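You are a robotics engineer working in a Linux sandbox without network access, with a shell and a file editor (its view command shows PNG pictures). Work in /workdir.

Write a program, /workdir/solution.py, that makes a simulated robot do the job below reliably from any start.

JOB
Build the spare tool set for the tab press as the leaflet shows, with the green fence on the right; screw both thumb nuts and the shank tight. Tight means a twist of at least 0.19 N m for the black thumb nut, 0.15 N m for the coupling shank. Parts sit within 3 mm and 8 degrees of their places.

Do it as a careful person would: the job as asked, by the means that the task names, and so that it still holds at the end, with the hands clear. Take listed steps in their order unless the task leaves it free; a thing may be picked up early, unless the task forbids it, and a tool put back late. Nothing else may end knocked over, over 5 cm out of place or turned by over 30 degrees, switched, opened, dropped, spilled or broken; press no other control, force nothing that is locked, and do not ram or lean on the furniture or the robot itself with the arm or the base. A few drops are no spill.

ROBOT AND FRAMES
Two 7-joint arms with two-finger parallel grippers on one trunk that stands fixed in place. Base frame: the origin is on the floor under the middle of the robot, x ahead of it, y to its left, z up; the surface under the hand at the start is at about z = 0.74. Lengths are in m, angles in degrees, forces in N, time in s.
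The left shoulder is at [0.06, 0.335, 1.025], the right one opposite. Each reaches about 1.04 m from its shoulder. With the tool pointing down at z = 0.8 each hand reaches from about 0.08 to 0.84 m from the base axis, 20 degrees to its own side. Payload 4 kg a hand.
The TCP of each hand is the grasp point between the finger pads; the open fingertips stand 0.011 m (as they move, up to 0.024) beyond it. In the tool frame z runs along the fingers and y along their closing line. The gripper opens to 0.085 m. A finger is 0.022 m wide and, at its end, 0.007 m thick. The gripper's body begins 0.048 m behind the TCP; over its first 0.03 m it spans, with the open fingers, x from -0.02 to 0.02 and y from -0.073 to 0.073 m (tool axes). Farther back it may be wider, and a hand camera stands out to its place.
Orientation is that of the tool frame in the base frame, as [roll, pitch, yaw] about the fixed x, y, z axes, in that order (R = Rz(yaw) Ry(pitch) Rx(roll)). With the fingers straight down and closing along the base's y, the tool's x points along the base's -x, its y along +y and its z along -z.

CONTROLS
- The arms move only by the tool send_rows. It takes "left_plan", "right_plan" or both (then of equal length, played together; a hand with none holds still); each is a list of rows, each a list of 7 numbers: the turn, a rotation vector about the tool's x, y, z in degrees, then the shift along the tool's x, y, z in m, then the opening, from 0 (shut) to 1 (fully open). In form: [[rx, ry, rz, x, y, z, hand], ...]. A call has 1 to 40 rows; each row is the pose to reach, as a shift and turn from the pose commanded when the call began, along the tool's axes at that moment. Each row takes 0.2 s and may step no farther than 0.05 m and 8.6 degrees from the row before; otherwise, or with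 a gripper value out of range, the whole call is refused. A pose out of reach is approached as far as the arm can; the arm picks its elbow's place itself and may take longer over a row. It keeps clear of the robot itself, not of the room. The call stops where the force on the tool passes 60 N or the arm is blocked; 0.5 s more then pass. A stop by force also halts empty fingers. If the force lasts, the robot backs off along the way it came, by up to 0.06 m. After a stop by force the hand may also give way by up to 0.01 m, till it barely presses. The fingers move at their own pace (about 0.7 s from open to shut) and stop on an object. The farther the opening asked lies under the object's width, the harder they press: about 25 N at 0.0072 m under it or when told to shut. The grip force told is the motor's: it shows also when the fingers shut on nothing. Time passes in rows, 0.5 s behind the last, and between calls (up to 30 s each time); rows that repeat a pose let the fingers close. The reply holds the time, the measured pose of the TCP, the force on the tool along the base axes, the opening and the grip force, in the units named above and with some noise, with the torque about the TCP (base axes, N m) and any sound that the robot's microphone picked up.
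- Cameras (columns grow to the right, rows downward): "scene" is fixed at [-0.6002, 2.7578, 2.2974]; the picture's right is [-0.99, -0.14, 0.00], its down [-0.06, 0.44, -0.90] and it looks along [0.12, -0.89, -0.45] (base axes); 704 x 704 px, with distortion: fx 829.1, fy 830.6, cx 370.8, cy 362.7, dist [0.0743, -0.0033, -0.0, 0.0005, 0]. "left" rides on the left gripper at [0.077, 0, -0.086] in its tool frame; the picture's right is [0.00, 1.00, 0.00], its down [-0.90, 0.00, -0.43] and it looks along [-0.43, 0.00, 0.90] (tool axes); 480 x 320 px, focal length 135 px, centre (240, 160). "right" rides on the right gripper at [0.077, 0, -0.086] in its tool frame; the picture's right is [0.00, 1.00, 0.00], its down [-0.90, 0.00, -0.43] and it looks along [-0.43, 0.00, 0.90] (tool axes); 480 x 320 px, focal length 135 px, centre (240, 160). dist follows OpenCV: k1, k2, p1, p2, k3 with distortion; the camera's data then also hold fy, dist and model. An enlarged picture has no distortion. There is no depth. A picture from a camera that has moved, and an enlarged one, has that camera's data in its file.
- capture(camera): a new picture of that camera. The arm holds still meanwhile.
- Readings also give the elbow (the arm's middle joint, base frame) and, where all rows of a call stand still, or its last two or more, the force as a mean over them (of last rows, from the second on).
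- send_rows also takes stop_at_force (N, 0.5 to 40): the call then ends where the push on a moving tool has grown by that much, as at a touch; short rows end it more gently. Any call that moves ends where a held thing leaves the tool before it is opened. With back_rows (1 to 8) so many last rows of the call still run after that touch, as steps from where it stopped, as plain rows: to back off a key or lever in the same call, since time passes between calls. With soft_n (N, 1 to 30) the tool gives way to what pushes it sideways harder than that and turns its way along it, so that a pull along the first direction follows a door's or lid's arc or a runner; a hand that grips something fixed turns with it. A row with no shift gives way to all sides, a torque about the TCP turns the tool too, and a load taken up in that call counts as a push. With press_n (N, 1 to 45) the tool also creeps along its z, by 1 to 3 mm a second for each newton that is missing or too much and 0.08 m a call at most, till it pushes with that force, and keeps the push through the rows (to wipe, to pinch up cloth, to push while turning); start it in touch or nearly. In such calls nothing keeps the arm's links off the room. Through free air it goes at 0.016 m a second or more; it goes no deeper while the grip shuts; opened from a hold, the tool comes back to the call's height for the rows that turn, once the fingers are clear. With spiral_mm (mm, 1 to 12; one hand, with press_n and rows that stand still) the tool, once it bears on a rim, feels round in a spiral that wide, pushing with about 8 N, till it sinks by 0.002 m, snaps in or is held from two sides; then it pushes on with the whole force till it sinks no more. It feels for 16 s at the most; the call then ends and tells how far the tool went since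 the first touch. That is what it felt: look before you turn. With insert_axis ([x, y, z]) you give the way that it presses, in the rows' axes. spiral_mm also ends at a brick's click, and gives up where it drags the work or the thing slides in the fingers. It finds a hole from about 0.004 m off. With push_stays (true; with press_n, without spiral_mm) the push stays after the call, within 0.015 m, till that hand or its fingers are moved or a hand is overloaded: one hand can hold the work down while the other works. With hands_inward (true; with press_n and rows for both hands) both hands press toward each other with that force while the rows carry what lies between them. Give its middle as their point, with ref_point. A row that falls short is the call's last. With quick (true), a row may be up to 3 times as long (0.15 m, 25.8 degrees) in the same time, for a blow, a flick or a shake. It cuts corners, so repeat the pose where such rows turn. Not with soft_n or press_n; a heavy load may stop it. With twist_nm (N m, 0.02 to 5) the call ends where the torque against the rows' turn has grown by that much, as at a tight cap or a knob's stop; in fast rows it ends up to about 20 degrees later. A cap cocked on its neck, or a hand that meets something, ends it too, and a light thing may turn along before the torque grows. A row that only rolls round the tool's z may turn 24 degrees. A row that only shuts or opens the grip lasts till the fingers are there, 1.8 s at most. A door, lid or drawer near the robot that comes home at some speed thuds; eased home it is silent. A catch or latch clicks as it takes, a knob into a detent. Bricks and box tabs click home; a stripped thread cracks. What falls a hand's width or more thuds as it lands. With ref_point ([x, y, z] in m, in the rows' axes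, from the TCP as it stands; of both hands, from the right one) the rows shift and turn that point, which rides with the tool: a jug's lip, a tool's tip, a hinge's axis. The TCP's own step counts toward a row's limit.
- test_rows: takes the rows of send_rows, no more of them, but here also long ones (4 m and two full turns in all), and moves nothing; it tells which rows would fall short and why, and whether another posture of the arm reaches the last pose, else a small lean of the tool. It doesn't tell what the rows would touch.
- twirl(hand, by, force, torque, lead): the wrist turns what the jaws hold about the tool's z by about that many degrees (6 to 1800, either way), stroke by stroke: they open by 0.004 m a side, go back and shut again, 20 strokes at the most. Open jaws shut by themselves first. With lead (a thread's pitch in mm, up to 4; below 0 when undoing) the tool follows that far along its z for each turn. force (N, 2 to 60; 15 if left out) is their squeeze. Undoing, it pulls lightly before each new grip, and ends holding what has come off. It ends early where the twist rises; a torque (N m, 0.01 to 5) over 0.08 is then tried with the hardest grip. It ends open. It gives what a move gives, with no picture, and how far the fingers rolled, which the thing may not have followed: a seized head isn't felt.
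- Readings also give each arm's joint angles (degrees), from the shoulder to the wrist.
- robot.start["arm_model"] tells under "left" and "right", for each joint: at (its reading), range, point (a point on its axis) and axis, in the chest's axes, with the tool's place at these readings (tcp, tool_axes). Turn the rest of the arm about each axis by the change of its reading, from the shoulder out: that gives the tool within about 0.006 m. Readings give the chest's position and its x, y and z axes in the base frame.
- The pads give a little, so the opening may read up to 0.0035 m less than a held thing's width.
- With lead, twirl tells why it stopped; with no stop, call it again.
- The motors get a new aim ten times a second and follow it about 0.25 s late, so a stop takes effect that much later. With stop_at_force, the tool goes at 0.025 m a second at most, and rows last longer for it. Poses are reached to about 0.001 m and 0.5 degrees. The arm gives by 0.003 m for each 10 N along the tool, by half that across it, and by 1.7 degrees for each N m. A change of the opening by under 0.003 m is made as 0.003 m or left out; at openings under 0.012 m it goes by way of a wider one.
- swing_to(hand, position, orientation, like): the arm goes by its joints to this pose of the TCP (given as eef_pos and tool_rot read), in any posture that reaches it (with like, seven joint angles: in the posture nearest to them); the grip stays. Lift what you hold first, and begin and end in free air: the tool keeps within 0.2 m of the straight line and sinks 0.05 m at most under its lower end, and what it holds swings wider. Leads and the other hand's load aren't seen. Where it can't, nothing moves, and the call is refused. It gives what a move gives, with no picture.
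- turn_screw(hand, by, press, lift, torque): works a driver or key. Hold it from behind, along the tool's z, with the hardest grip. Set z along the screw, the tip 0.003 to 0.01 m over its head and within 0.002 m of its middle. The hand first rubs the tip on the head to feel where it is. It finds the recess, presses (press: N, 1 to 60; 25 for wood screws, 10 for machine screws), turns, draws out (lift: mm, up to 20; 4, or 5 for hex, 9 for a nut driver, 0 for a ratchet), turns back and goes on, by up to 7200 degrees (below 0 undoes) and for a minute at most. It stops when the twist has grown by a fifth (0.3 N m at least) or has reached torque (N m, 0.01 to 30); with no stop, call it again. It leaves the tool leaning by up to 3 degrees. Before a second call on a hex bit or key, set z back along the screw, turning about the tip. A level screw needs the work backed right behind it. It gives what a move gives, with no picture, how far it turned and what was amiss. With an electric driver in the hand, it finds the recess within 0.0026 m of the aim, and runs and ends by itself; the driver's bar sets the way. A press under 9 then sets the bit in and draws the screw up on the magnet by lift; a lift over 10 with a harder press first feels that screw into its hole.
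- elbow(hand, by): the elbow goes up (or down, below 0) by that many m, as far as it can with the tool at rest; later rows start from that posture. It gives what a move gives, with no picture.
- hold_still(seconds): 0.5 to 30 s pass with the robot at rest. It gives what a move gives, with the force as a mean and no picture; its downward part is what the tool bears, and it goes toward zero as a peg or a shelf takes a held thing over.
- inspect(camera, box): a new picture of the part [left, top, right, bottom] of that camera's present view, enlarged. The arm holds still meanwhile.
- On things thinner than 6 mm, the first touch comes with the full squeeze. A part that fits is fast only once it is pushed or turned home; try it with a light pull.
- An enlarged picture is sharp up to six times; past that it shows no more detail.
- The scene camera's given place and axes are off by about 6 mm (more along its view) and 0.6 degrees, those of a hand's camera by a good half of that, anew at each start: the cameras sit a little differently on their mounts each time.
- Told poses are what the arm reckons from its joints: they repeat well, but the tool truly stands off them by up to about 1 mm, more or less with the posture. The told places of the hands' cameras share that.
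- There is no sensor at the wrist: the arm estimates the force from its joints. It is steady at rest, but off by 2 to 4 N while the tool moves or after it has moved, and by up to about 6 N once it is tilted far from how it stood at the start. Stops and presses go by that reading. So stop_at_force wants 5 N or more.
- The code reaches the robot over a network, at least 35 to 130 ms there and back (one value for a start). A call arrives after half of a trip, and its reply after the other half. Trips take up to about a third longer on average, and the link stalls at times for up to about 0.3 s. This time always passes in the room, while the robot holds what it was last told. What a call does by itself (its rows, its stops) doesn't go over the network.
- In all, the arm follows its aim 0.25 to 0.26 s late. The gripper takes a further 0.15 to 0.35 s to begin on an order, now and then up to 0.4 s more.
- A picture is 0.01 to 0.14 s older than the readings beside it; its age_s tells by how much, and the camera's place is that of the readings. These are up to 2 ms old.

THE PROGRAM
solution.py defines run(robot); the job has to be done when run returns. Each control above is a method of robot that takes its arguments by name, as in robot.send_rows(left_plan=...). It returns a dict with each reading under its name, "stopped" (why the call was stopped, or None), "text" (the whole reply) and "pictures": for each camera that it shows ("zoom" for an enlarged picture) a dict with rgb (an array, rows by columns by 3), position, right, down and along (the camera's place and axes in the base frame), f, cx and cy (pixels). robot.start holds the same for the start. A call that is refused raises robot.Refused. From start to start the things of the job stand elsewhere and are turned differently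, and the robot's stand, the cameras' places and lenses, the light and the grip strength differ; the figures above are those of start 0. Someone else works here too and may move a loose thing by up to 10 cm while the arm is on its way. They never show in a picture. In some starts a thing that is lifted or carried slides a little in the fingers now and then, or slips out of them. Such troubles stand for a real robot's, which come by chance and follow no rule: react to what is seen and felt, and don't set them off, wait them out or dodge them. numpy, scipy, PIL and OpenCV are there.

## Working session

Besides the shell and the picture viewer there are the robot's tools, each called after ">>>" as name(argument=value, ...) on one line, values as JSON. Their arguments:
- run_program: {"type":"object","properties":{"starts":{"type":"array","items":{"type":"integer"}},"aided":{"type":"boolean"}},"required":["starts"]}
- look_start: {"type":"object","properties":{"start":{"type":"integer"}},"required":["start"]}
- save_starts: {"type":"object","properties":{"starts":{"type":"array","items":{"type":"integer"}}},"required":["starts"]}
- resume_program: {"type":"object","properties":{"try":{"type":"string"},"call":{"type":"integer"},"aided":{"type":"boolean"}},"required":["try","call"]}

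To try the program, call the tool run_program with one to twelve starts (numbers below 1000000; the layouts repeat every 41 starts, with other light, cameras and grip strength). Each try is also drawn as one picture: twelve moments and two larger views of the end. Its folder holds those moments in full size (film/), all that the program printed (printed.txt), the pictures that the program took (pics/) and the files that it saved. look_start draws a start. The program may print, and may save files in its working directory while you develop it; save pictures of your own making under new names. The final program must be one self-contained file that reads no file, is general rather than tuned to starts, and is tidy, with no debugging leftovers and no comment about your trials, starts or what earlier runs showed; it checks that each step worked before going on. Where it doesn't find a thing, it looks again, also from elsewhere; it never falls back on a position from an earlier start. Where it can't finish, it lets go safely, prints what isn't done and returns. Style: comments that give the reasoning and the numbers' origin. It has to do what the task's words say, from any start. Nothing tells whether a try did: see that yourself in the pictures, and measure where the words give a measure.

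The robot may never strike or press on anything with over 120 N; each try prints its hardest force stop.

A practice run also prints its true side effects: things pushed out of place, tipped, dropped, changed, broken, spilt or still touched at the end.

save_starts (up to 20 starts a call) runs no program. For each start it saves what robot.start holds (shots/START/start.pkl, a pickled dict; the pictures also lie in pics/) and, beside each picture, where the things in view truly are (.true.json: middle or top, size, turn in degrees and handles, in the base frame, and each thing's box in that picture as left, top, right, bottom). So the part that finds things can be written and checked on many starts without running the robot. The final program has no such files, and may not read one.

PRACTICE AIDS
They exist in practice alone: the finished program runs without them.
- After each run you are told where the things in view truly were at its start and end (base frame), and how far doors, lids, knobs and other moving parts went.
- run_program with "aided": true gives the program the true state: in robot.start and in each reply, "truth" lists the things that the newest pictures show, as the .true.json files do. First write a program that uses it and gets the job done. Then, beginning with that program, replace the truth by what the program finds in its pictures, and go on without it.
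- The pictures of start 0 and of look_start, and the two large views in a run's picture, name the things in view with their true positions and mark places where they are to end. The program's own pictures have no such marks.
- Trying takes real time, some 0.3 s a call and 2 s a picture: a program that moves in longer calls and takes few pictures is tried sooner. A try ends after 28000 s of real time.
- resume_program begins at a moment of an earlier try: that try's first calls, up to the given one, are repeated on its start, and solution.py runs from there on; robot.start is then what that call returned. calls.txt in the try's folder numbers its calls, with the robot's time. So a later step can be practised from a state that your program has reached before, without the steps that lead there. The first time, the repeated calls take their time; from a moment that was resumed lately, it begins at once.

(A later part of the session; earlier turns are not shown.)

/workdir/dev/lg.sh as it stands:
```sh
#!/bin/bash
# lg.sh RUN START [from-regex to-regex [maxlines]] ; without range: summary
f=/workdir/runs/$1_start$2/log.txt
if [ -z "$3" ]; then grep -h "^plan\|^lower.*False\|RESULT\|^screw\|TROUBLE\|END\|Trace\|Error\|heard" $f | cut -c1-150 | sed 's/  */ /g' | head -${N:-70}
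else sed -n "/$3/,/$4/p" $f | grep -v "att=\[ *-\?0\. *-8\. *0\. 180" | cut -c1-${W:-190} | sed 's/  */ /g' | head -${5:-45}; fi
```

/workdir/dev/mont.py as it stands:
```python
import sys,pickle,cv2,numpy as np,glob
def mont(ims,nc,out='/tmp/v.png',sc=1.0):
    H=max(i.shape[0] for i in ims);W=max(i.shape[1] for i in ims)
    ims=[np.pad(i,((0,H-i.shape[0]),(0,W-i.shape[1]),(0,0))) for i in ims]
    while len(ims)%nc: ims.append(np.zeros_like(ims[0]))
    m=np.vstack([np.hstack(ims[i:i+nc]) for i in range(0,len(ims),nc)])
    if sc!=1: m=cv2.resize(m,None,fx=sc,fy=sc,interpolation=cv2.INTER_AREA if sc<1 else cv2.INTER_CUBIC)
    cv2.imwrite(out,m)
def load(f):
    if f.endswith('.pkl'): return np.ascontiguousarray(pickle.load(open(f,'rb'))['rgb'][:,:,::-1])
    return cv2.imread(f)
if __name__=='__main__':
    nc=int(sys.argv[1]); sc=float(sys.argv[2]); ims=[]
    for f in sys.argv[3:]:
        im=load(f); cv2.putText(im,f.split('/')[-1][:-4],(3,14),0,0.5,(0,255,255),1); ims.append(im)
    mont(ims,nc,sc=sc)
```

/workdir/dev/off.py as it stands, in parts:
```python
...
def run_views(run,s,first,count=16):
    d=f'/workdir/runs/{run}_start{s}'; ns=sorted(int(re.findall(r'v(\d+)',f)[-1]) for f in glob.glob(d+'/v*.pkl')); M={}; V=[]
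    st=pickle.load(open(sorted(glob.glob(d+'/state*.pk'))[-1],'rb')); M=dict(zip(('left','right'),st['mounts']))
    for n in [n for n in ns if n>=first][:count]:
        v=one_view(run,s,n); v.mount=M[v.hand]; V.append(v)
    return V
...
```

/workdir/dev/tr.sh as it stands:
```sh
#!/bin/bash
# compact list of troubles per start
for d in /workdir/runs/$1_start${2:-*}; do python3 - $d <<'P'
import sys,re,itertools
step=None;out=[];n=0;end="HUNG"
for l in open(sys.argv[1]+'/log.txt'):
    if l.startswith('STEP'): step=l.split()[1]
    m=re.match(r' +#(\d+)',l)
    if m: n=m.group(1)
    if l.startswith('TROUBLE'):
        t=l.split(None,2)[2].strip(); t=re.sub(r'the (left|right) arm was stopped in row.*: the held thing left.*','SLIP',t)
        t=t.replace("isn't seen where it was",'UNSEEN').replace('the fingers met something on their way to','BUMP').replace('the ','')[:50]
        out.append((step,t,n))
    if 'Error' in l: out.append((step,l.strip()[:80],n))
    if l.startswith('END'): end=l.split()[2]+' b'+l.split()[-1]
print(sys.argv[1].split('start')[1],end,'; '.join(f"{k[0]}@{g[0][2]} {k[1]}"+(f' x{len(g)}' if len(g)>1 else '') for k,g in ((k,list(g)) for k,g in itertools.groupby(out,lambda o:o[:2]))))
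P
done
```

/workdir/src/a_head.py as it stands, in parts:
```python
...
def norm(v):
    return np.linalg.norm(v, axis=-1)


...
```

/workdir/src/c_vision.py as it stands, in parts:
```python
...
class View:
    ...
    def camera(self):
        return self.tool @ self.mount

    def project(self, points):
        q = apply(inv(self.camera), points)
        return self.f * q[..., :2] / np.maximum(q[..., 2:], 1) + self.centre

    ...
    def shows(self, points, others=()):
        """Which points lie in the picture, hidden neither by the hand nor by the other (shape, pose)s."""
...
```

>>> run_program(starts=[20,21,22,23,24,25,26,27,28,29,30], aided=true)

```text
start 20: the program ran to its end; ended at 1820 s after 685 calls; force stops 0; side effects: none; picture: runs/022_start20/film.png
truly, at the start (base frame, m): tool base middle [0.598, 0.027, 0.782], turned 85.0 degrees; anvil insulator middle [0.481, -0.204, 0.75], turned -90.0 degrees; bakelite bed middle [0.71, 0.005, 0.745], turned -90.0 degrees; steel anvil middle [0.591, -0.213, 0.748], turned -129.0 degrees; riser bar middle [0.674, 0.261, 0.745], turned 139.0 degrees; end stop middle [0.406, 0.138, 0.744], turned 109.0 degrees; slotted clamp middle [0.776, 0.15, 0.743], turned 70.0 degrees; setting sleeve middle [0.718, 0.129, 0.762], turned 76.0 degrees; steel anvil middle [0.69, -0.209, 0.748], turned 11.0 degrees; riser bar middle [0.469, 0.061, 0.745], turned -22.0 degrees; side fence middle [0.629, 0.175, 0.744], turned 155.0 degrees; slotted clamp middle [0.44, -0.014, 0.743], turned -92.0 degrees; setting sleeve middle [0.398, -0.216, 0.762], turned 53.0 degrees; ram plate middle [0.79, -0.048, 0.765], turned -97.0 degrees; smoked guard middle [0.759, 0.241, 0.769], turned -90.0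 degrees; black thumb nut middle [0.676, -0.136, 0.747], turned 51.0 degrees
truly, at the end (base frame, m): tool base middle [0.599, 0.027, 0.782], turned 85.0 degrees; anvil insulator middle [0.563, 0.03, 0.766], turned -95.0 degrees; bakelite bed middle [0.613, 0.026, 0.772], turned 85.0 degrees; steel anvil middle [0.565, 0.05, 0.769], turned -94.0 degrees; riser bar middle [0.617, 0.083, 0.761], turned 86.0 degrees; end stop middle [0.608, -0.032, 0.781], turned 85.0 degrees; slotted clamp middle [0.618, 0.083, 0.788], turned 86.0 degrees; setting sleeve middle [0.568, 0.093, 0.778], turned 85.0 degrees; steel anvil middle [0.562, 0.009, 0.769], turned 85.0 degrees; riser bar middle [0.609, -0.033, 0.761], turned -94.0 degrees; side fence middle [0.617, 0.083, 0.781], turned -95.0 degrees; slotted clamp middle [0.609, -0.033, 0.788], turned -94.0 degrees; setting sleeve middle [0.558, -0.034, 0.778], turned 18.0 degrees; ram plate middle [0.568, 0.029, 0.805], turned 85.0 degrees; smoked guard middle [0.582, 0.028, 0.818], turned -95.0 degrees; black thumb nut middle [0.624, -0.034, 0.799], turned 92.0 degrees
built 17

start 21: the program ran to its end; ended at 1472 s after 541 calls; force stops 0; side effects: none; picture: runs/022_start21/film.png
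truly, at the start (base frame, m): tool base middle [0.553, 0.116, 0.782], turned -88.0 degrees; anvil insulator middle [0.399, 0.122, 0.75], turned 178.0 degrees; bakelite bed middle [0.663, 0.101, 0.745], turned -90.0 degrees; steel anvil middle [0.71, -0.045, 0.748], turned 10.0 degrees; riser bar middle [0.689, 0.379, 0.745], turned -58.0 degrees; end stop middle [0.525, 0.32, 0.744], turned -75.0 degrees; slotted clamp middle [0.577, 0.253, 0.743], turned -16.0 degrees; setting sleeve middle [0.383, 0.18, 0.762], turned 12.0 degrees; steel anvil middle [0.704, -0.11, 0.748], turned 143.0 degrees; riser bar middle [0.505, 0.249, 0.745], turned -104.0 degrees; side fence middle [0.602, 0.358, 0.744], turned -91.0 degrees; slotted clamp middle [0.623, 0.312, 0.743], turned 105.0 degrees; setting sleeve middle [0.329, 0.027, 0.762], turned 106.0 degrees; ram plate middle [0.725, 0.141, 0.765], turned -116.0 degrees; smoked guard middle [0.695, 0.294, 0.769], turned -87.0 degrees; black thumb nut middle [0.538, -0.013, 0.747], turned -96.0 degrees
truly, at the end (base frame, m): tool base middle [0.553, 0.116, 0.782], turned -88.0 degrees; anvil insulator middle [0.59, 0.117, 0.766], turned -88.0 degrees; bakelite bed middle [0.54, 0.115, 0.772], turned -88.0 degrees; steel anvil middle [0.59, 0.097, 0.769], turned 92.0 degrees; riser bar middle [0.542, 0.057, 0.761], turned -88.0 degrees; end stop middle [0.538, 0.174, 0.781], turned -88.0 degrees; slotted clamp middle [0.538, 0.173, 0.788], turned 92.0 degrees; setting sleeve middle [0.587, 0.181, 0.778], turned 98.0 degrees; steel anvil middle [0.589, 0.138, 0.769], turned -88.0 degrees; riser bar middle [0.538, 0.173, 0.761], turned -88.0 degrees; side fence middle [0.542, 0.057, 0.781], turned -88.0 degrees; slotted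 clamp middle [0.542, 0.057, 0.788], turned 92.0 degrees; setting sleeve middle [0.592, 0.053, 0.778], turned -126.0 degrees; ram plate middle [0.584, 0.117, 0.805], turned -89.0 degrees; smoked guard middle [0.57, 0.116, 0.818], turned -88.0 degrees; black thumb nut middle [0.522, 0.173, 0.799], turned 142.0 degrees
built 17

start 22: the program ran to its end; ended at 2146 s after 830 calls; force stops 0; side effects: none; picture: runs/022_start22/film.png
truly, at the start (base frame, m): tool base middle [0.542, 0.055, 0.782], turned -87.0 degrees; anvil insulator middle [0.491, -0.119, 0.75], turned 5.0 degrees; bakelite bed middle [0.66, 0.045, 0.745], turned -87.0 degrees; steel anvil middle [0.705, -0.084, 0.748], turned 135.0 degrees; riser bar middle [0.766, 0.203, 0.745], turned 22.0 degrees; end stop middle [0.553, 0.309, 0.744], turned -109.0 degrees; slotted clamp middle [0.62, 0.196, 0.743], turned 117.0 degrees; setting sleeve middle [0.414, 0.028, 0.762], turned 127.0 degrees; steel anvil middle [0.695, -0.169, 0.748], turned 167.0 degrees; riser bar middle [0.37, 0.221, 0.745], turned 172.0 degrees; side fence middle [0.553, 0.246, 0.744], turned -85.0 degrees; slotted clamp middle [0.293, 0.278, 0.743], turned -33.0 degrees; setting sleeve middle [0.436, 0.083, 0.762], turned -25.0 degrees; ram plate middle [0.742, 0.052, 0.765], turned -93.0 degrees; smoked guard middle [0.709, 0.237, 0.769], turned -90.0 degrees; black thumb nut middle [0.808, -0.194, 0.747], turned -64.0 degrees
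truly, at the end (base frame, m): tool base middle [0.542, 0.055, 0.782], turned -88.0 degrees; anvil insulator middle [0.578, 0.057, 0.766], turned -88.0 degrees; bakelite bed middle [0.528, 0.055, 0.772], turned -88.0 degrees; riser bar middle [0.532, -0.004, 0.761], turned 93.0 degrees; end stop middle [0.526, 0.113, 0.781], turned -87.0 degrees; slotted clamp middle [0.526, 0.112, 0.788], turned 92.0 degrees; setting sleeve middle [0.576, 0.121, 0.778], turned 166.0 degrees; steel anvil middle [0.58, 0.036, 0.769], turned 92.0 degrees; riser bar middle [0.527, 0.112, 0.761], turned -88.0 degrees; side fence middle [0.532, -0.004, 0.781], turned -88.0 degrees; slotted clamp middle [0.532, -0.004, 0.788], turned 92.0 degrees; setting sleeve middle [0.581, -0.008, 0.778], turned -17.0 degrees; ram plate middle [0.574, 0.057, 0.805], turned -88.0 degrees; smoked guard middle [0.56, 0.056, 0.818], turned -88.0 degrees; black thumb nut middle [0.515, -0.004, 0.799], turned 8.0 degrees; black thumb nut middle [0.51, 0.112, 0.799], turned -109.0 degrees
built 17

start 23: the program ran to its end; ended at 1471 s after 527 calls; force stops 0; side effects: none; picture: runs/022_start23/film.png
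truly, at the start (base frame, m): tool base middle [0.53, -0.003, 0.782], turned -90.0 degrees; anvil insulator middle [0.379, -0.052, 0.75], turned -157.0 degrees; bakelite bed middle [0.664, -0.062, 0.745], turned -94.0 degrees; steel anvil middle [0.63, -0.286, 0.748], turned 119.0 degrees; riser bar middle [0.373, 0.313, 0.745], turned -103.0 degrees; end stop middle [0.384, 0.252, 0.744], turned -68.0 degrees; slotted clamp middle [0.589, -0.148, 0.743], turned -128.0 degrees; setting sleeve middle [0.685, 0.268, 0.762], turned -121.0 degrees; steel anvil middle [0.738, -0.14, 0.748], turned 84.0 degrees; riser bar middle [0.445, 0.157, 0.745], turned -98.0 degrees; side fence middle [0.657, 0.146, 0.744], turned 179.0 degrees; slotted clamp middle [0.742, 0.27, 0.743], turned 133.0 degrees; setting sleeve middle [0.504, -0.292, 0.762], turned 81.0 degrees; ram plate middle [0.589, 0.186, 0.758], turned -72.0 degrees; smoked guard middle [0.712, 0.153, 0.769], turned -89.0 degrees; black thumb nut middle [0.534, -0.23, 0.747], turned 83.0 degrees
truly, at the end (base frame, m): tool base middle [0.53, -0.003, 0.782], turned -90.0 degrees; anvil insulator middle [0.567, -0.003, 0.766], turned -90.0 degrees; bakelite bed middle [0.516, -0.002, 0.772], turned -90.0 degrees; steel anvil middle [0.567, 0.018, 0.769], turned 90.0 degrees; riser bar middle [0.516, -0.061, 0.761], turned -90.0 degrees; end stop middle [0.517, 0.055, 0.781], turned -90.0 degrees; slotted clamp middle [0.516, -0.061, 0.788], turned -90.0 degrees; setting sleeve middle [0.565, -0.067, 0.778], turned -135.0 degrees; riser bar middle [0.517, 0.056, 0.761], turned -90.0 degrees; side fence middle [0.516, -0.061, 0.781], turned -90.0 degrees; slotted clamp middle [0.517, 0.055, 0.788], turned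 90.0 degrees; setting sleeve middle [0.567, 0.061, 0.778], turned 112.0 degrees; ram plate middle [0.562, -0.003, 0.805], turned -90.0 degrees; smoked guard middle [0.548, -0.003, 0.818], turned 90.0 degrees; black thumb nut middle [0.5, 0.056, 0.799], turned -42.0 degrees; black thumb nut middle [0.5, -0.06, 0.799], turned 149.0 degrees
built 17

start 24: the program ran to its end; ended at 2670 s after 1115 calls; force stops 0; side effects: none; picture: runs/022_start24/film.png
truly, at the start (base frame, m): tool base middle [0.612, 0.099, 0.782], turned 30.0 degrees; anvil insulator middle [0.839, -0.14, 0.75], turned -179.0 degrees; bakelite bed middle [0.76, 0.105, 0.745], turned -90.0 degrees; steel anvil middle [0.514, -0.176, 0.748], turned 165.0 degrees; riser bar middle [0.454, 0.396, 0.745], turned -93.0 degrees; end stop middle [0.548, 0.385, 0.744], turned -151.0 degrees; slotted clamp middle [0.613, 0.329, 0.743], turned -164.0 degrees; setting sleeve middle [0.733, -0.152, 0.762], turned 52.0 degrees; steel anvil middle [0.515, -0.038, 0.748], turned 64.0 degrees; riser bar middle [0.648, 0.238, 0.745], turned 156.0 degrees; side fence middle [0.721, 0.327, 0.744], turned -85.0 degrees; slotted clamp middle [0.735, 0.272, 0.743], turned -72.0 degrees; setting sleeve middle [0.446, -0.038, 0.762], turned 22.0 degrees; ram plate middle [0.821, 0.102, 0.761], turned -99.0 degrees; smoked guard middle [0.843, 0.254, 0.769], turned -68.0 degrees; black thumb nut middle [0.771, -0.048, 0.747], turned -103.0 degrees
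truly, at the end (base frame, m): tool base middle [0.612, 0.099, 0.782], turned 30.0 degrees; anvil insulator middle [0.594, 0.131, 0.766], turned -150.0 degrees; bakelite bed middle [0.62, 0.087, 0.772], turned -150.0 degrees; steel anvil middle [0.612, 0.141, 0.769], turned -150.0 degrees; riser bar middle [0.67, 0.116, 0.761], turned -150.0 degrees; end stop middle [0.57, 0.058, 0.781], turned -150.0 degrees; slotted clamp middle [0.57, 0.058, 0.788], turned -150.0 degrees; setting sleeve middle [0.65, 0.162, 0.778], turned 24.0 degrees; steel anvil middle [0.577, 0.121, 0.769], turned -150.0 degrees; riser bar middle [0.569, 0.058, 0.761], turned -150.0 degrees; side fence middle [0.669, 0.116, 0.781], turned -150.0 degrees; slotted clamp middle [0.67, 0.116, 0.788], turned -150.0 degrees; setting sleeve middle [0.539, 0.098, 0.778], turned 82.0 degrees; ram plate middle [0.821, 0.102, 0.761], turned -99.0 degrees; smoked guard middle [0.843, 0.254, 0.769], turned -68.0 degrees; black thumb nut middle [0.677, 0.102, 0.799], turned 99.0 degrees
built 14

start 25: the program ran to its end; ended at 1494 s after 541 calls; force stops 0; side effects: none; picture: runs/022_start25/film.png
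truly, at the start (base frame, m): tool base middle [0.564, -0.054, 0.782], turned -3.0 degrees; anvil insulator middle [0.787, -0.164, 0.75], turned 146.0 degrees; bakelite bed middle [0.712, 0.029, 0.745], turned -78.0 degrees; steel anvil middle [0.396, -0.084, 0.748], turned -128.0 degrees; riser bar middle [0.43, 0.062, 0.745], turned -85.0 degrees; end stop middle [0.437, 0.223, 0.744], turned -137.0 degrees; slotted clamp middle [0.669, 0.178, 0.743], turned -174.0 degrees; setting sleeve middle [0.647, -0.158, 0.762], turned -29.0 degrees; steel anvil middle [0.711, -0.13, 0.748], turned -142.0 degrees; riser bar middle [0.62, 0.128, 0.745], turned -21.0 degrees; side fence middle [0.591, 0.297, 0.744], turned 177.0 degrees; slotted clamp middle [0.607, 0.377, 0.743], turned -94.0 degrees; setting sleeve middle [0.54, 0.123, 0.762], turned 135.0 degrees; ram plate middle [0.743, 0.127, 0.756], turned 108.0 degrees; smoked guard middle [0.758, 0.336, 0.769], turned -86.0 degrees; black thumb nut middle [0.783, 0.252, 0.747], turned 84.0 degrees
truly, at the end (base frame, m): tool base middle [0.564, -0.054, 0.782], turned -3.0 degrees; anvil insulator middle [0.567, -0.017, 0.766], turned 177.0 degrees; bakelite bed middle [0.564, -0.068, 0.772], turned -3.0 degrees; steel anvil middle [0.546, -0.016, 0.769], turned 177.0 degrees; riser bar middle [0.506, -0.064, 0.761], turned -3.0 degrees; end stop middle [0.505, -0.065, 0.781], turned 177.0 degrees; slotted clamp middle [0.622, -0.07, 0.788], turned 177.0 degrees; setting sleeve middle [0.63, -0.021, 0.778], turned 12.0 degrees; steel anvil middle [0.587, -0.018, 0.769], turned 177.0 degrees; riser bar middle [0.622, -0.071, 0.761], turned -3.0 degrees; side fence middle [0.621, -0.071, 0.781], turned 177.0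 degrees; slotted clamp middle [0.505, -0.065, 0.788], turned 177.0 degrees; setting sleeve middle [0.502, -0.015, 0.778], turned 130.0 degrees; ram plate middle [0.566, -0.023, 0.805], turned -3.0 degrees; smoked guard middle [0.566, -0.037, 0.818], turned -3.0 degrees; black thumb nut middle [0.62, -0.087, 0.799], turned 44.0 degrees
built 17

start 26: the program ran to its end; ended at 1552 s after 559 calls; force stops 0; side effects: none; picture: runs/022_start26/film.png
truly, at the start (base frame, m): tool base middle [0.414, 0.135, 0.782], turned -128.0 degrees; anvil insulator middle [0.565, -0.205, 0.75], turned 142.0 degrees; bakelite bed middle [0.637, 0.075, 0.745], turned -76.0 degrees; steel anvil middle [0.596, -0.085, 0.748], turned 30.0 degrees; riser bar middle [0.682, -0.089, 0.745], turned 140.0 degrees; end stop middle [0.428, 0.359, 0.744], turned 136.0 degrees; slotted clamp middle [0.365, 0.273, 0.743], turned -93.0 degrees; setting sleeve middle [0.322, -0.1, 0.762], turned 92.0 degrees; steel anvil middle [0.757, -0.081, 0.748], turned -3.0 degrees; riser bar middle [0.52, 0.295, 0.745], turned -155.0 degrees; side fence middle [0.588, 0.249, 0.744], turned -32.0 degrees; slotted clamp middle [0.551, 0.093, 0.743], turned 178.0 degrees; setting sleeve middle [0.51, -0.129, 0.762], turned -66.0 degrees; ram plate middle [0.725, 0.046, 0.761], turned 121.0 degrees; smoked guard middle [0.694, 0.241, 0.769], turned -84.0 degrees; black thumb nut middle [0.355, -0.16, 0.747], turned 44.0 degrees
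truly, at the end (base frame, m): tool base middle [0.414, 0.136, 0.782], turned -128.0 degrees; anvil insulator middle [0.443, 0.113, 0.766], turned -128.0 degrees; bakelite bed middle [0.402, 0.144, 0.772], turned 52.0 degrees; steel anvil middle [0.455, 0.13, 0.769], turned 51.0 degrees; riser bar middle [0.367, 0.098, 0.761], turned 52.0 degrees; end stop middle [0.438, 0.19, 0.781], turned 52.0 degrees; slotted clamp middle [0.367, 0.098, 0.788], turned -128.0 degrees; setting sleeve middle [0.482, 0.164, 0.778], turned 40.0 degrees; steel anvil middle [0.429, 0.097, 0.769], turned -128.0 degrees; riser bar middle [0.439, 0.191, 0.761], turned -128.0 degrees; side fence middle [0.368, 0.098, 0.781], turned -128.0 degrees; slotted clamp middle [0.439, 0.19, 0.788], turned -128.0 degrees; setting sleeve middle [0.403, 0.063, 0.778], turned -120.0 degrees; ram plate middle [0.438, 0.117, 0.805], turned -129.0 degrees; smoked guard middle [0.427, 0.125, 0.818], turned -128.0 degrees; black thumb nut middle [0.354, 0.108, 0.799], turned -127.0 degrees
built 17

start 27: the program ran to its end; ended at 1633 s after 754 calls; force stops 0; side effects: none; picture: runs/022_start27/film.png
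truly, at the start (base frame, m): tool base middle [0.645, 0.019, 0.782], turned 93.0 degrees; anvil insulator middle [0.805, -0.232, 0.75], turned -26.0 degrees; bakelite bed middle [0.755, 0.009, 0.745], turned -90.0 degrees; steel anvil middle [0.772, -0.162, 0.748], turned 165.0 degrees; riser bar middle [0.52, 0.029, 0.745], turned -165.0 degrees; end stop middle [0.432, 0.093, 0.744], turned 124.0 degrees; slotted clamp middle [0.602, 0.14, 0.743], turned -111.0 degrees; setting sleeve middle [0.678, -0.284, 0.762], turned -111.0 degrees; steel anvil middle [0.501, 0.111, 0.748], turned 128.0 degrees; riser bar middle [0.503, 0.307, 0.745], turned 133.0 degrees; side fence middle [0.74, 0.261, 0.744], turned -12.0 degrees; slotted clamp middle [0.681, 0.179, 0.743], turned -180.0 degrees; setting sleeve middle [0.724, -0.276, 0.762], turned 119.0 degrees; ram plate middle [0.814, 0.023, 0.756], turned 98.0 degrees; smoked guard middle [0.816, 0.219, 0.769], turned -104.0 degrees; black thumb nut middle [0.662, -0.17, 0.747], turned 34.0 degrees
truly, at the end (base frame, m): tool base middle [0.645, 0.019, 0.782], turned 93.0 degrees; anvil insulator middle [0.609, 0.018, 0.766], turned 93.0 degrees; bakelite bed middle [0.79, -0.014, 0.745], turned -82.0 degrees; steel anvil middle [0.607, 0.038, 0.769], turned -87.0 degrees; riser bar middle [0.662, -0.038, 0.761], turned 93.0 degrees; end stop middle [0.432, 0.093, 0.744], turned 124.0 degrees; slotted clamp middle [0.602, 0.14, 0.743], turned -111.0 degrees; setting sleeve middle [0.678, -0.284, 0.762], turned -111.0 degrees; steel anvil middle [0.61, -0.004, 0.769], turned 92.0 degrees; riser bar middle [0.657, 0.077, 0.761], turned 93.0 degrees; side fence middle [0.74, 0.261, 0.744], turned -12.0 degrees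; slotted clamp middle [0.681, 0.179, 0.743], turned -180.0 degrees; setting sleeve middle [0.724, -0.276, 0.762], turned 119.0 degrees; ram plate middle [0.834, 0.025, 0.756], turned 98.0 degrees; smoked guard middle [0.816, 0.219, 0.769], turned -104.0 degrees; black thumb nut middle [0.662, -0.17, 0.747], turned 34.0 degrees
built 5

start 28: the program ran to its end; ended at 1907 s after 720 calls; force stops 0; side effects: none; picture: runs/022_start28/film.png
truly, at the start (base frame, m): tool base middle [0.59, 0.044, 0.782], turned -94.0 degrees; anvil insulator middle [0.785, -0.18, 0.75], turned -175.0 degrees; bakelite bed middle [0.709, 0.055, 0.745], turned -90.0 degrees; steel anvil middle [0.524, 0.206, 0.748], turned -7.0 degrees; riser bar middle [0.464, 0.058, 0.745], turned 37.0 degrees; end stop middle [0.356, 0.187, 0.744], turned 43.0 degrees; slotted clamp middle [0.432, -0.024, 0.743], turned 140.0 degrees; setting sleeve middle [0.672, -0.175, 0.762], turned -41.0 degrees; steel anvil middle [0.587, -0.101, 0.748], turned 141.0 degrees; riser bar middle [0.605, 0.298, 0.745], turned 162.0 degrees; side fence middle [0.616, 0.188, 0.744], turned -125.0 degrees; slotted clamp middle [0.534, 0.261, 0.743], turned -102.0 degrees; setting sleeve middle [0.715, -0.229, 0.762], turned 67.0 degrees; ram plate middle [0.759, 0.026, 0.756], turned 90.0 degrees; smoked guard middle [0.755, 0.231, 0.769], turned -86.0 degrees; black thumb nut middle [0.474, -0.083, 0.747], turned -140.0 degrees
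truly, at the end (base frame, m): tool base middle [0.59, 0.044, 0.782], turned -93.0 degrees; anvil insulator middle [0.627, 0.042, 0.766], turned 87.0 degrees; bakelite bed middle [0.577, 0.045, 0.772], turned -94.0 degrees; steel anvil middle [0.628, 0.062, 0.769], turned -94.0 degrees; riser bar middle [0.581, 0.103, 0.761], turned 87.0 degrees; end stop middle [0.58, 0.103, 0.781], turned 86.0 degrees; slotted clamp middle [0.573, -0.013, 0.788], turned -93.0 degrees; setting sleeve middle [0.63, 0.106, 0.778], turned 65.0 degrees; steel anvil middle [0.625, 0.022, 0.769], turned -94.0 degrees; riser bar middle [0.574, -0.013, 0.761], turned -93.0 degrees; side fence middle [0.573, -0.013, 0.781], turned -94.0 degrees; slotted clamp middle [0.58, 0.103, 0.788], turned -94.0 degrees; setting sleeve middle [0.623, -0.023, 0.778], turned 18.0 degrees; ram plate middle [0.621, 0.042, 0.805], turned -94.0 degrees; smoked guard middle [0.607, 0.042, 0.818], turned 86.0 degrees; black thumb nut middle [0.564, 0.104, 0.799], turned 83.0 degrees
built 17

start 29: the program ran to its end; ended at 1735 s after 649 calls; force stops 0; side effects: none; picture: runs/022_start29/film.png
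truly, at the start (base frame, m): tool base middle [0.505, 0.13, 0.782], turned -178.0 degrees; anvil insulator middle [0.436, -0.103, 0.75], turned -168.0 degrees; bakelite bed middle [0.637, 0.09, 0.745], turned -89.0 degrees; steel anvil middle [0.696, -0.05, 0.748], turned -85.0 degrees; riser bar middle [0.662, 0.226, 0.745], turned 40.0 degrees; end stop middle [0.463, 0.407, 0.744], turned 46.0 degrees; slotted clamp middle [0.513, 0.248, 0.743], turned -114.0 degrees; setting sleeve middle [0.364, -0.018, 0.762], turned -67.0 degrees; steel anvil middle [0.651, -0.139, 0.748], turned 26.0 degrees; riser bar middle [0.304, 0.234, 0.745], turned -29.0 degrees; side fence middle [0.58, 0.386, 0.744], turned -80.0 degrees; slotted clamp middle [0.391, 0.263, 0.743], turned -132.0 degrees; setting sleeve middle [0.746, -0.198, 0.762], turned -177.0 degrees; ram plate middle [0.699, 0.065, 0.759], turned 101.0 degrees; smoked guard middle [0.758, 0.27, 0.769], turned -92.0 degrees; black thumb nut middle [0.767, -0.04, 0.747], turned -85.0 degrees
truly, at the end (base frame, m): tool base middle [0.505, 0.13, 0.782], turned -178.0 degrees; anvil insulator middle [0.507, 0.094, 0.766], turned -178.0 degrees; bakelite bed middle [0.505, 0.144, 0.772], turned 2.0 degrees; steel anvil middle [0.486, 0.093, 0.769], turned 2.0 degrees; riser bar middle [0.562, 0.146, 0.761], turned 2.0 degrees; end stop middle [0.562, 0.145, 0.781], turned -178.0 degrees; slotted clamp middle [0.563, 0.145, 0.788], turned -178.0 degrees; setting sleeve middle [0.571, 0.096, 0.778], turned -7.0 degrees; steel anvil middle [0.527, 0.095, 0.769], turned 2.0 degrees; riser bar middle [0.446, 0.142, 0.761], turned 2.0 degrees; side fence middle [0.446, 0.142, 0.781], turned -178.0 degrees;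 slotted clamp middle [0.446, 0.142, 0.788], turned -178.0 degrees; setting sleeve middle [0.442, 0.091, 0.778], turned -115.0 degrees; ram plate middle [0.507, 0.099, 0.805], turned -178.0 degrees; smoked guard middle [0.507, 0.113, 0.818], turned -178.0 degrees; black thumb nut middle [0.446, 0.158, 0.799], turned -21.0 degrees
built 17

start 30: the program ran to its end; ended at 1435 s after 490 calls; force stops 0; side effects: none; picture: runs/022_start30/film.png
truly, at the start (base frame, m): tool base middle [0.532, 0.161, 0.782], turned -93.0 degrees; anvil insulator middle [0.569, 0.017, 0.75], turned -100.0 degrees; bakelite bed middle [0.65, 0.098, 0.745], turned 82.0 degrees; steel anvil middle [0.501, -0.061, 0.748], turned 121.0 degrees; riser bar middle [0.334, 0.16, 0.745], turned 30.0 degrees; end stop middle [0.516, 0.429, 0.744], turned 63.0 degrees; slotted clamp middle [0.471, 0.323, 0.743], turned 36.0 degrees; setting sleeve middle [0.389, -0.157, 0.762], turned 44.0 degrees; steel anvil middle [0.515, 0.023, 0.748], turned -122.0 degrees; riser bar middle [0.592, 0.317, 0.745], turned 150.0 degrees; side fence middle [0.413, 0.225, 0.744], turned -36.0 degrees; slotted clamp middle [0.65, 0.406, 0.743], turned 18.0 degrees; setting sleeve middle [0.509, -0.143, 0.762], turned -129.0 degrees; ram plate middle [0.736, 0.143, 0.765], turned -99.0 degrees; smoked guard middle [0.716, 0.298, 0.769], turned -103.0 degrees; black thumb nut middle [0.436, -0.032, 0.747], turned 23.0 degrees
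truly, at the end (base frame, m): tool base middle [0.532, 0.161, 0.782], turned -93.0 degrees; anvil insulator middle [0.568, 0.159, 0.766], turned -93.0 degrees; bakelite bed middle [0.518, 0.161, 0.772], turned -93.0 degrees; steel anvil middle [0.567, 0.138, 0.769], turned -94.0 degrees; riser bar middle [0.515, 0.103, 0.761], turned 87.0 degrees; end stop middle [0.521, 0.22, 0.781], turned 87.0 degrees; slotted clamp middle [0.515, 0.103, 0.788], turned 87.0 degrees; setting sleeve middle [0.564, 0.095, 0.778], turned 154.0 degrees; steel anvil middle [0.569, 0.179, 0.769], turned 87.0 degrees; riser bar middle [0.521, 0.219, 0.761], turned 87.0 degrees; side fence middle [0.515, 0.103, 0.781], turned 87.0 degrees; slotted clamp middle [0.521, 0.219, 0.788], turned 87.0 degrees; setting sleeve middle [0.571, 0.223, 0.778], turned 12.0 degrees; ram plate middle [0.562, 0.16, 0.805], turned -92.0 degrees; smoked guard middle [0.549, 0.16, 0.818], turned 87.0 degrees; black thumb nut middle [0.504, 0.22, 0.799], turned -109.0 degrees
built 17
```

```bash
cd /workdir; cp -r src src_old4; dev/tr.sh 022 | cut -c1-700; for s in 24 27; do echo == $s; W=140 dev/lg.sh 022 $s "STEP $([ $s = 24 ] && echo 14 || echo 5)" 'END' 4000 | grep "^plan\|merit v\|TROUBLE\|^ ram\|^ bed\|truth\|^lower\|see_held\|RESULT" | cut -c1-150 | head -18; done
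```

```text
20 2691s b17 14@457 BUMP ram plate x2; 14@538 ram plate UNSEEN
21 2382s b17 
22 3198s b17 0@68 insulator UNSEEN; 1@125 anvil UNSEEN; 2@191 BUMP ram plate; 2@318 SLIP; 16@771 SLIP
23 2255s b17 
24 3764s b14 0@87 insulator UNSEEN; 10@343 SLIP; 13@538 SLIP; 14@608 no way is found to take ram plate; 14@649 ram plate UNSEEN x2; 14@725 no way is found to take ram plate; 14@765 ram plate UNSEEN x2; 14@842 no way is found to take ram plate; 14@882 ram plate UNSEEN x7; 14@1115 ram plate can't be built in
25 2314s b17 
26 2385s b17 
27 2488s b5 5@275 no way is found to take bed x2; 5@360 fingers shut on 0 mm, not on bed; 5@441 no way is found to take bed x3; 5@754 bed can't be built in
28 2797s b17 5@238 SLIP; 6@353 SLIP
29 2598s b17 6@244 SLIP
30 2324s b17 
== 24
TROUBLE plan no way is found to take the ram plate
 ram plate [815. 425. 766.] yaw 2 up 130 m 0.33
plan [1s] === 14 ram plate c50.0 aside=1 from [815. 425. 766.] l [-34. -10. 0. 97.] w10 skew 12 to [429. 49. 770.] [-13. 7. 0. 60.]
 merit v650 ram plate 0.18 at [799.9 440.5 766.1] up 129 moved 22.1
TROUBLE approach the ram plate isn't seen where it was
 ram plate [822. 434. 746.] yaw -2 up 147 m 0.33
plan [8s] === 14 ram plate c18.0 aside=1 from [822. 434. 746.] l [ -0. 0. 0. 155.] PUSH to [772. 458. 767.] [ 0. -0. 0. 155.]
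 merit v690 ram plate 0.19 at [807.5 433.2 745. ] up 149 moved 14.7
TROUBLE approach the ram plate isn't seen where it was
 ram plate [816. 415. 792.] yaw 8 up 128 m 0.34
TROUBLE plan no way is found to take the ram plate
 ram plate [824. 428. 768.] yaw 2 up 143 m 0.33
plan [9s] === 14 ram plate c18.4 aside=1 from [824. 428. 768.] l [ 0. 0. -0. 250.] PUSH to [774. 446. 767.] [ 0. -0. 0. 250.]
 merit v766 ram plate 0.14 at [808.3 439.9 767.8] up 144 moved 20.1
TROUBLE approach the ram plate isn't seen where it was
 ram plate [266. -94. 752.] yaw 90 up 63 m 0.31
plan [2s] === 14 ram plate c10.6 aside=1 from [266. -94. 752.] l [-1. -3. 0. 0.] w10 skew 0 to [466. -57. 767.] [ 52. -30. 0. 240.]
 merit v807 ram plate 0.16 at [265.1 -94.3 751.7] up 57 moved 0.6
== 27
plan [4s] === 5 bed c15.0 aside=1 from [755. 8. 745.] l [ -0. 0. 0. 202.] PUSH to [726. 78. 767.] [ 0. -0. 0. 202.]
 merit v184 bed 0.86 at [754.8 8.4 745. ] up 0 moved 0.1
 merit v187 bed 0.76 at [754.8 8.6 745. ] up 0 moved 0.1
 bed [761. -4. 745.] yaw 91 up 0 m 0.78
 ram plate [805. 22. 758.] yaw -83 up 79 m 0.42
plan [4s] === 5 bed c12.7 aside=1 from [761. -4. 745.] l [ 0. 0. -0. 204.] PUSH to [730. 65. 767.] [ 0. -0. 0. 204.]
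 merit v232 bed 0.84 at [760.6 -4. 745. ] up 0 moved 0.2
 merit v235 bed 0.30 at [760.7 -4.1 745. ] up 0 moved 0.2
 bed [767. -15. 745.] yaw 93 up 0 m 0.82
 ram plate [806. 22. 758.] yaw -85 up 79 m 0.40
TROUBLE plan no way is found to take the bed
 bed [767. -15. 745.] yaw 93 up 0 m 0.82
 ram plate [806. 22. 758.] yaw -84 up 79 m 0.47
TROUBLE plan no way is found to take the bed
 bed [767. -15. 745.] yaw 93 up 0 m 0.82
 ram plate [274. 117. 752.] yaw -90 up 19 m 0.31
plan [0s] === 5 bed c16.1 aside=1 from [767. -15. 745.] l [-30. -2. 0. 273.] w58 skew 0 to [439. -15. 764.] [-15. 26. 0. 210.]
 merit v352 bed 0.74 at [766.3 -15.5 745. ] up 0 moved 0.7
```

```bash
cd /workdir; grep -h "^   ram plate" runs/022_start24/log.txt | head -6 | tr '\n' ';'; echo; grep -h "^   ram plate\|^   bed" runs/022_start27/log.txt | head -3 | tr '\n' ';'; echo; for s in 20 22; do echo == $s; grep "^plan.*ram\|merit v.*ram\|TROUBLE\|^   ram\|truth.*\(ram\|guard\)\|see_held.*ram\|^plan.*guard\|^   guard" runs/022_start$s/log.txt | sed 's/  */ /g' | cut -c1-135 | head -26; done; cd dev; cat > t35.py <<'EOF'
from off import *
ims=[]
for s,p in ((24,(821,102,761)),(27,(814,23,756))):
    V=run_views('022',s,0); p=np.array(p,float)
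    for v in sorted([v for v in V if v.shows(p[None])[0]],key=lambda v:norm(v.camera[:3,3]-p))[:3]:
        c=tuple(map(float,v.project(p))); a=cv2.getRectSubPix(np.ascontiguousarray(v.rgb[:,:,::-1]),(220,150),c); ims.append(cv2.resize(a,None,fx=2,fy=2,interpolation=cv2.INTER_CUBIC))
cv2.imwrite('/tmp/v.png',np.vstack([np.hstack(ims[i:i+3]) for i in range(0,6,3)]))
EOF
python3 t35.py
```

```text
   ram plate [821. 425. 776.] yaw 4 up 144 m 0.34;   ram plate [822. 436. 744.] yaw -1 up 149 m 0.27;   ram plate [ 270. -120.  765.] yaw 89 up 113 m 0.30;   ram plate [814. 413. 797.] yaw 8 up 126 m 0.39;   ram plate [815. 425. 766.] yaw 2 up 130 m 0.33;   ram plate [822. 434. 746.] yaw -2 up 147 m 0.33;
   bed [755.   8. 745.] yaw 90 up 0 m 0.84;   ram plate [808.  22. 756.] yaw 98 up 132 m 0.41;   bed [761.  -4. 745.] yaw 91 up 0 m 0.78;
== 20
 guard [759. 241. 769.] yaw 90 up 0 m 0.64
 ram plate [796. -48. 767.] yaw 84 up 3 m 0.52
plan [1s] === 14 ram plate c4.2 aside=1 from [796. -48. 767.] r [ 1. -17. 0. 174.] w10 skew 0 to [409. -29. 774.] [ -7. -13. 0. 150.]
 merit v451 ram plate 0.45 at [794.6 -47.9 766.9] up 2 moved 1.0
 merit v454 ram plate 0.25 at [794.7 -47.9 767.8] up 1 moved 0.9
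TROUBLE approach the fingers met something on their way to the ram plate
 guard [759. 241. 769.] yaw 90 up 0 m 0.64
 ram plate [798. -48. 770.] yaw -96 up 9 m 0.55
plan [1s] === 14 ram plate c5.6 aside=1 from [798. -48. 770.] r [ -2. -8. 0. 174.] w10 skew 0 to [365. -3. 775.] [ 0. -0. 0. 150.]
 merit v495 ram plate 0.66 at [797.7 -47.5 768.3] up 0 moved 1.6
 merit v498 ram plate 0.67 at [797.8 -47.4 768.4] up 1 moved 0.2
TROUBLE approach the fingers met something on their way to the ram plate
 guard [759. 241. 769.] yaw 90 up 0 m 0.65
 ram plate [799. -47. 766.] yaw 84 up 141 m 0.33
plan [1s] === 14 ram plate c31.1 aside=1 from [799. -47. 766.] r [ -2. -24. 0. 174.] w10 skew 0 to [389. -9. 770.] [ 13. 7. -0. 300.]
 merit v539 ram plate 0.26 at [798. -47.6 765.3] up 132 moved 1.1
TROUBLE approach the ram plate isn't seen where it was
 guard [759. 241. 769.] yaw 90 up 0 m 0.60
 ram plate [801. -45. 763.] yaw -96 up 7 m 0.26
plan [1s] === 14 ram plate c6.9 aside=1 from [801. -45. 763.] r [ -2. -22. 0. 174.] w10 skew 0 to [361. -1. 774.] [ -7. -13. 0. 150.]
 merit v577 ram plate 0.65 at [798.1 -48. 768.5] up 3 moved 6.7
 merit v580 ram plate 0.64 at [797.6 -47.8 768.6] up 0 moved 0.5
see_held [2s] ram plate vs guess (tool axes) [-1.32 0.55 3.62] [-0.67 -4.45 -1.26] True
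plan [2s] === 14 ram plate c0.5 aside=0 from [410. 20. 761.] l [ -0. -0. 0. 240.] w28 skew 0 to [563. 30. 825.] [ 0. 0. -0. 85.]
 merit v594 ram plate 0.67 at [409.6 19.3 761. ] up 0 moved 0.8
 merit v597 ram plate 0.62 at [409.6 19.3 760.8] up 0 moved 0.2
== 22
 guard [709. 238. 769.] yaw 90 up 0 m 0.64
 ram plate [747. 52. 768.] yaw -93 up 1 m 0.71
TROUBLE approach the insulator isn't seen where it was
 guard [709. 238. 769.] yaw 90 up 0 m 0.67
 ram plate [747. 52. 768.] yaw -93 up 1 m 0.72
TROUBLE approach the anvil isn't seen where it was
 guard [709. 238. 769.] yaw 90 up 0 m 0.69
 ram plate [747. 52. 768.] yaw -93 up 1 m 0.71
plan [3s] === 2 ram plate c4.3 aside=1 from [747. 52. 768.] l [ -0. -1. 0. 177.] w10 skew 0 to [302. 63. 775.] [ 0. -0. 0. 180.]
 merit v185 ram plate 0.67 at [746.8 52.2 767.8] up 1 moved 0.3
 merit v188 ram plate 0.62 at [746.9 52.1 768. ] up 1 moved 0.2
TROUBLE approach the fingers met something on their way to the ram plate
 guard [709. 238. 769.] yaw 90 up 0 m 0.68
 ram plate [747. 52. 768.] yaw -93 up 1 m 0.73
plan [3s] === 2 ram plate c4.3 aside=1 from [747. 52. 768.] l [ -1. -16. 0. 177.] w10 skew 0 to [443. -73. 774.] [-13. 7. 0. 60.]
 merit v243 ram plate 0.68 at [747.1 52.3 767.8] up 2 moved 0.1
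 merit v246 ram plate 0.66 at [747.1 52.3 768. ] up 1 moved 0.2
see_held [1s] ram plate vs guess (tool axes) [ 0.33 -0.86 1.33] [ 0.3 -0.01 -0.06] True
 guard [709. 238. 769.] yaw 90 up 0 m 0.69
 ram plate [391. -79. 761.] yaw 150 up 1 m 0.68
 truth ram plate [394, -75, 758] yaw 150.0 tilt 0
TROUBLE play the right arm was stopped in row 4 (right hand): the held thing left the tool; the commanded pose is now the measured one
 guard [709. 238. 769.] yaw 90 up 0 m 0.68
 ram plate [391. -79. 761.] yaw 150 up 1 m 0.64
 truth ram plate [394, -75, 758] yaw 150.0 tilt 0
plan [2s] === 14 ram plate c0.8 aside=0 from [391. -79. 761.] l [ 1. -1. 0. 150.] w28 skew 0 to [579. 58. 826.] [ 0. 0. -0. 272.]Traceback (most recent call last):
  File "/workdir/dev/t35.py", line 7, in <module>
    cv2.imwrite('/tmp/v.png',np.vstack([np.hstack(ims[i:i+3]) for i in range(0,6,3)]))
                             ~~~~~~~~~^^^^^^^^^^^^^^^^^^^^^^^^^^^^^^^^^^^^^^^^^^^^^^^
    return _nx.concatenate(arrs, 0, dtype=dtype, casting=casting)
           ~~~~~~~~~~~~~~~^^^^^^^^^^^^^^^^^^^^^^^^^^^^^^^^^^^^^^^
ValueError: all the input array dimensions except for the concatenation axis must match exactly, but along dimension 1, the array at index 0 has size 1320 and the array at index 1 has size 880
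```

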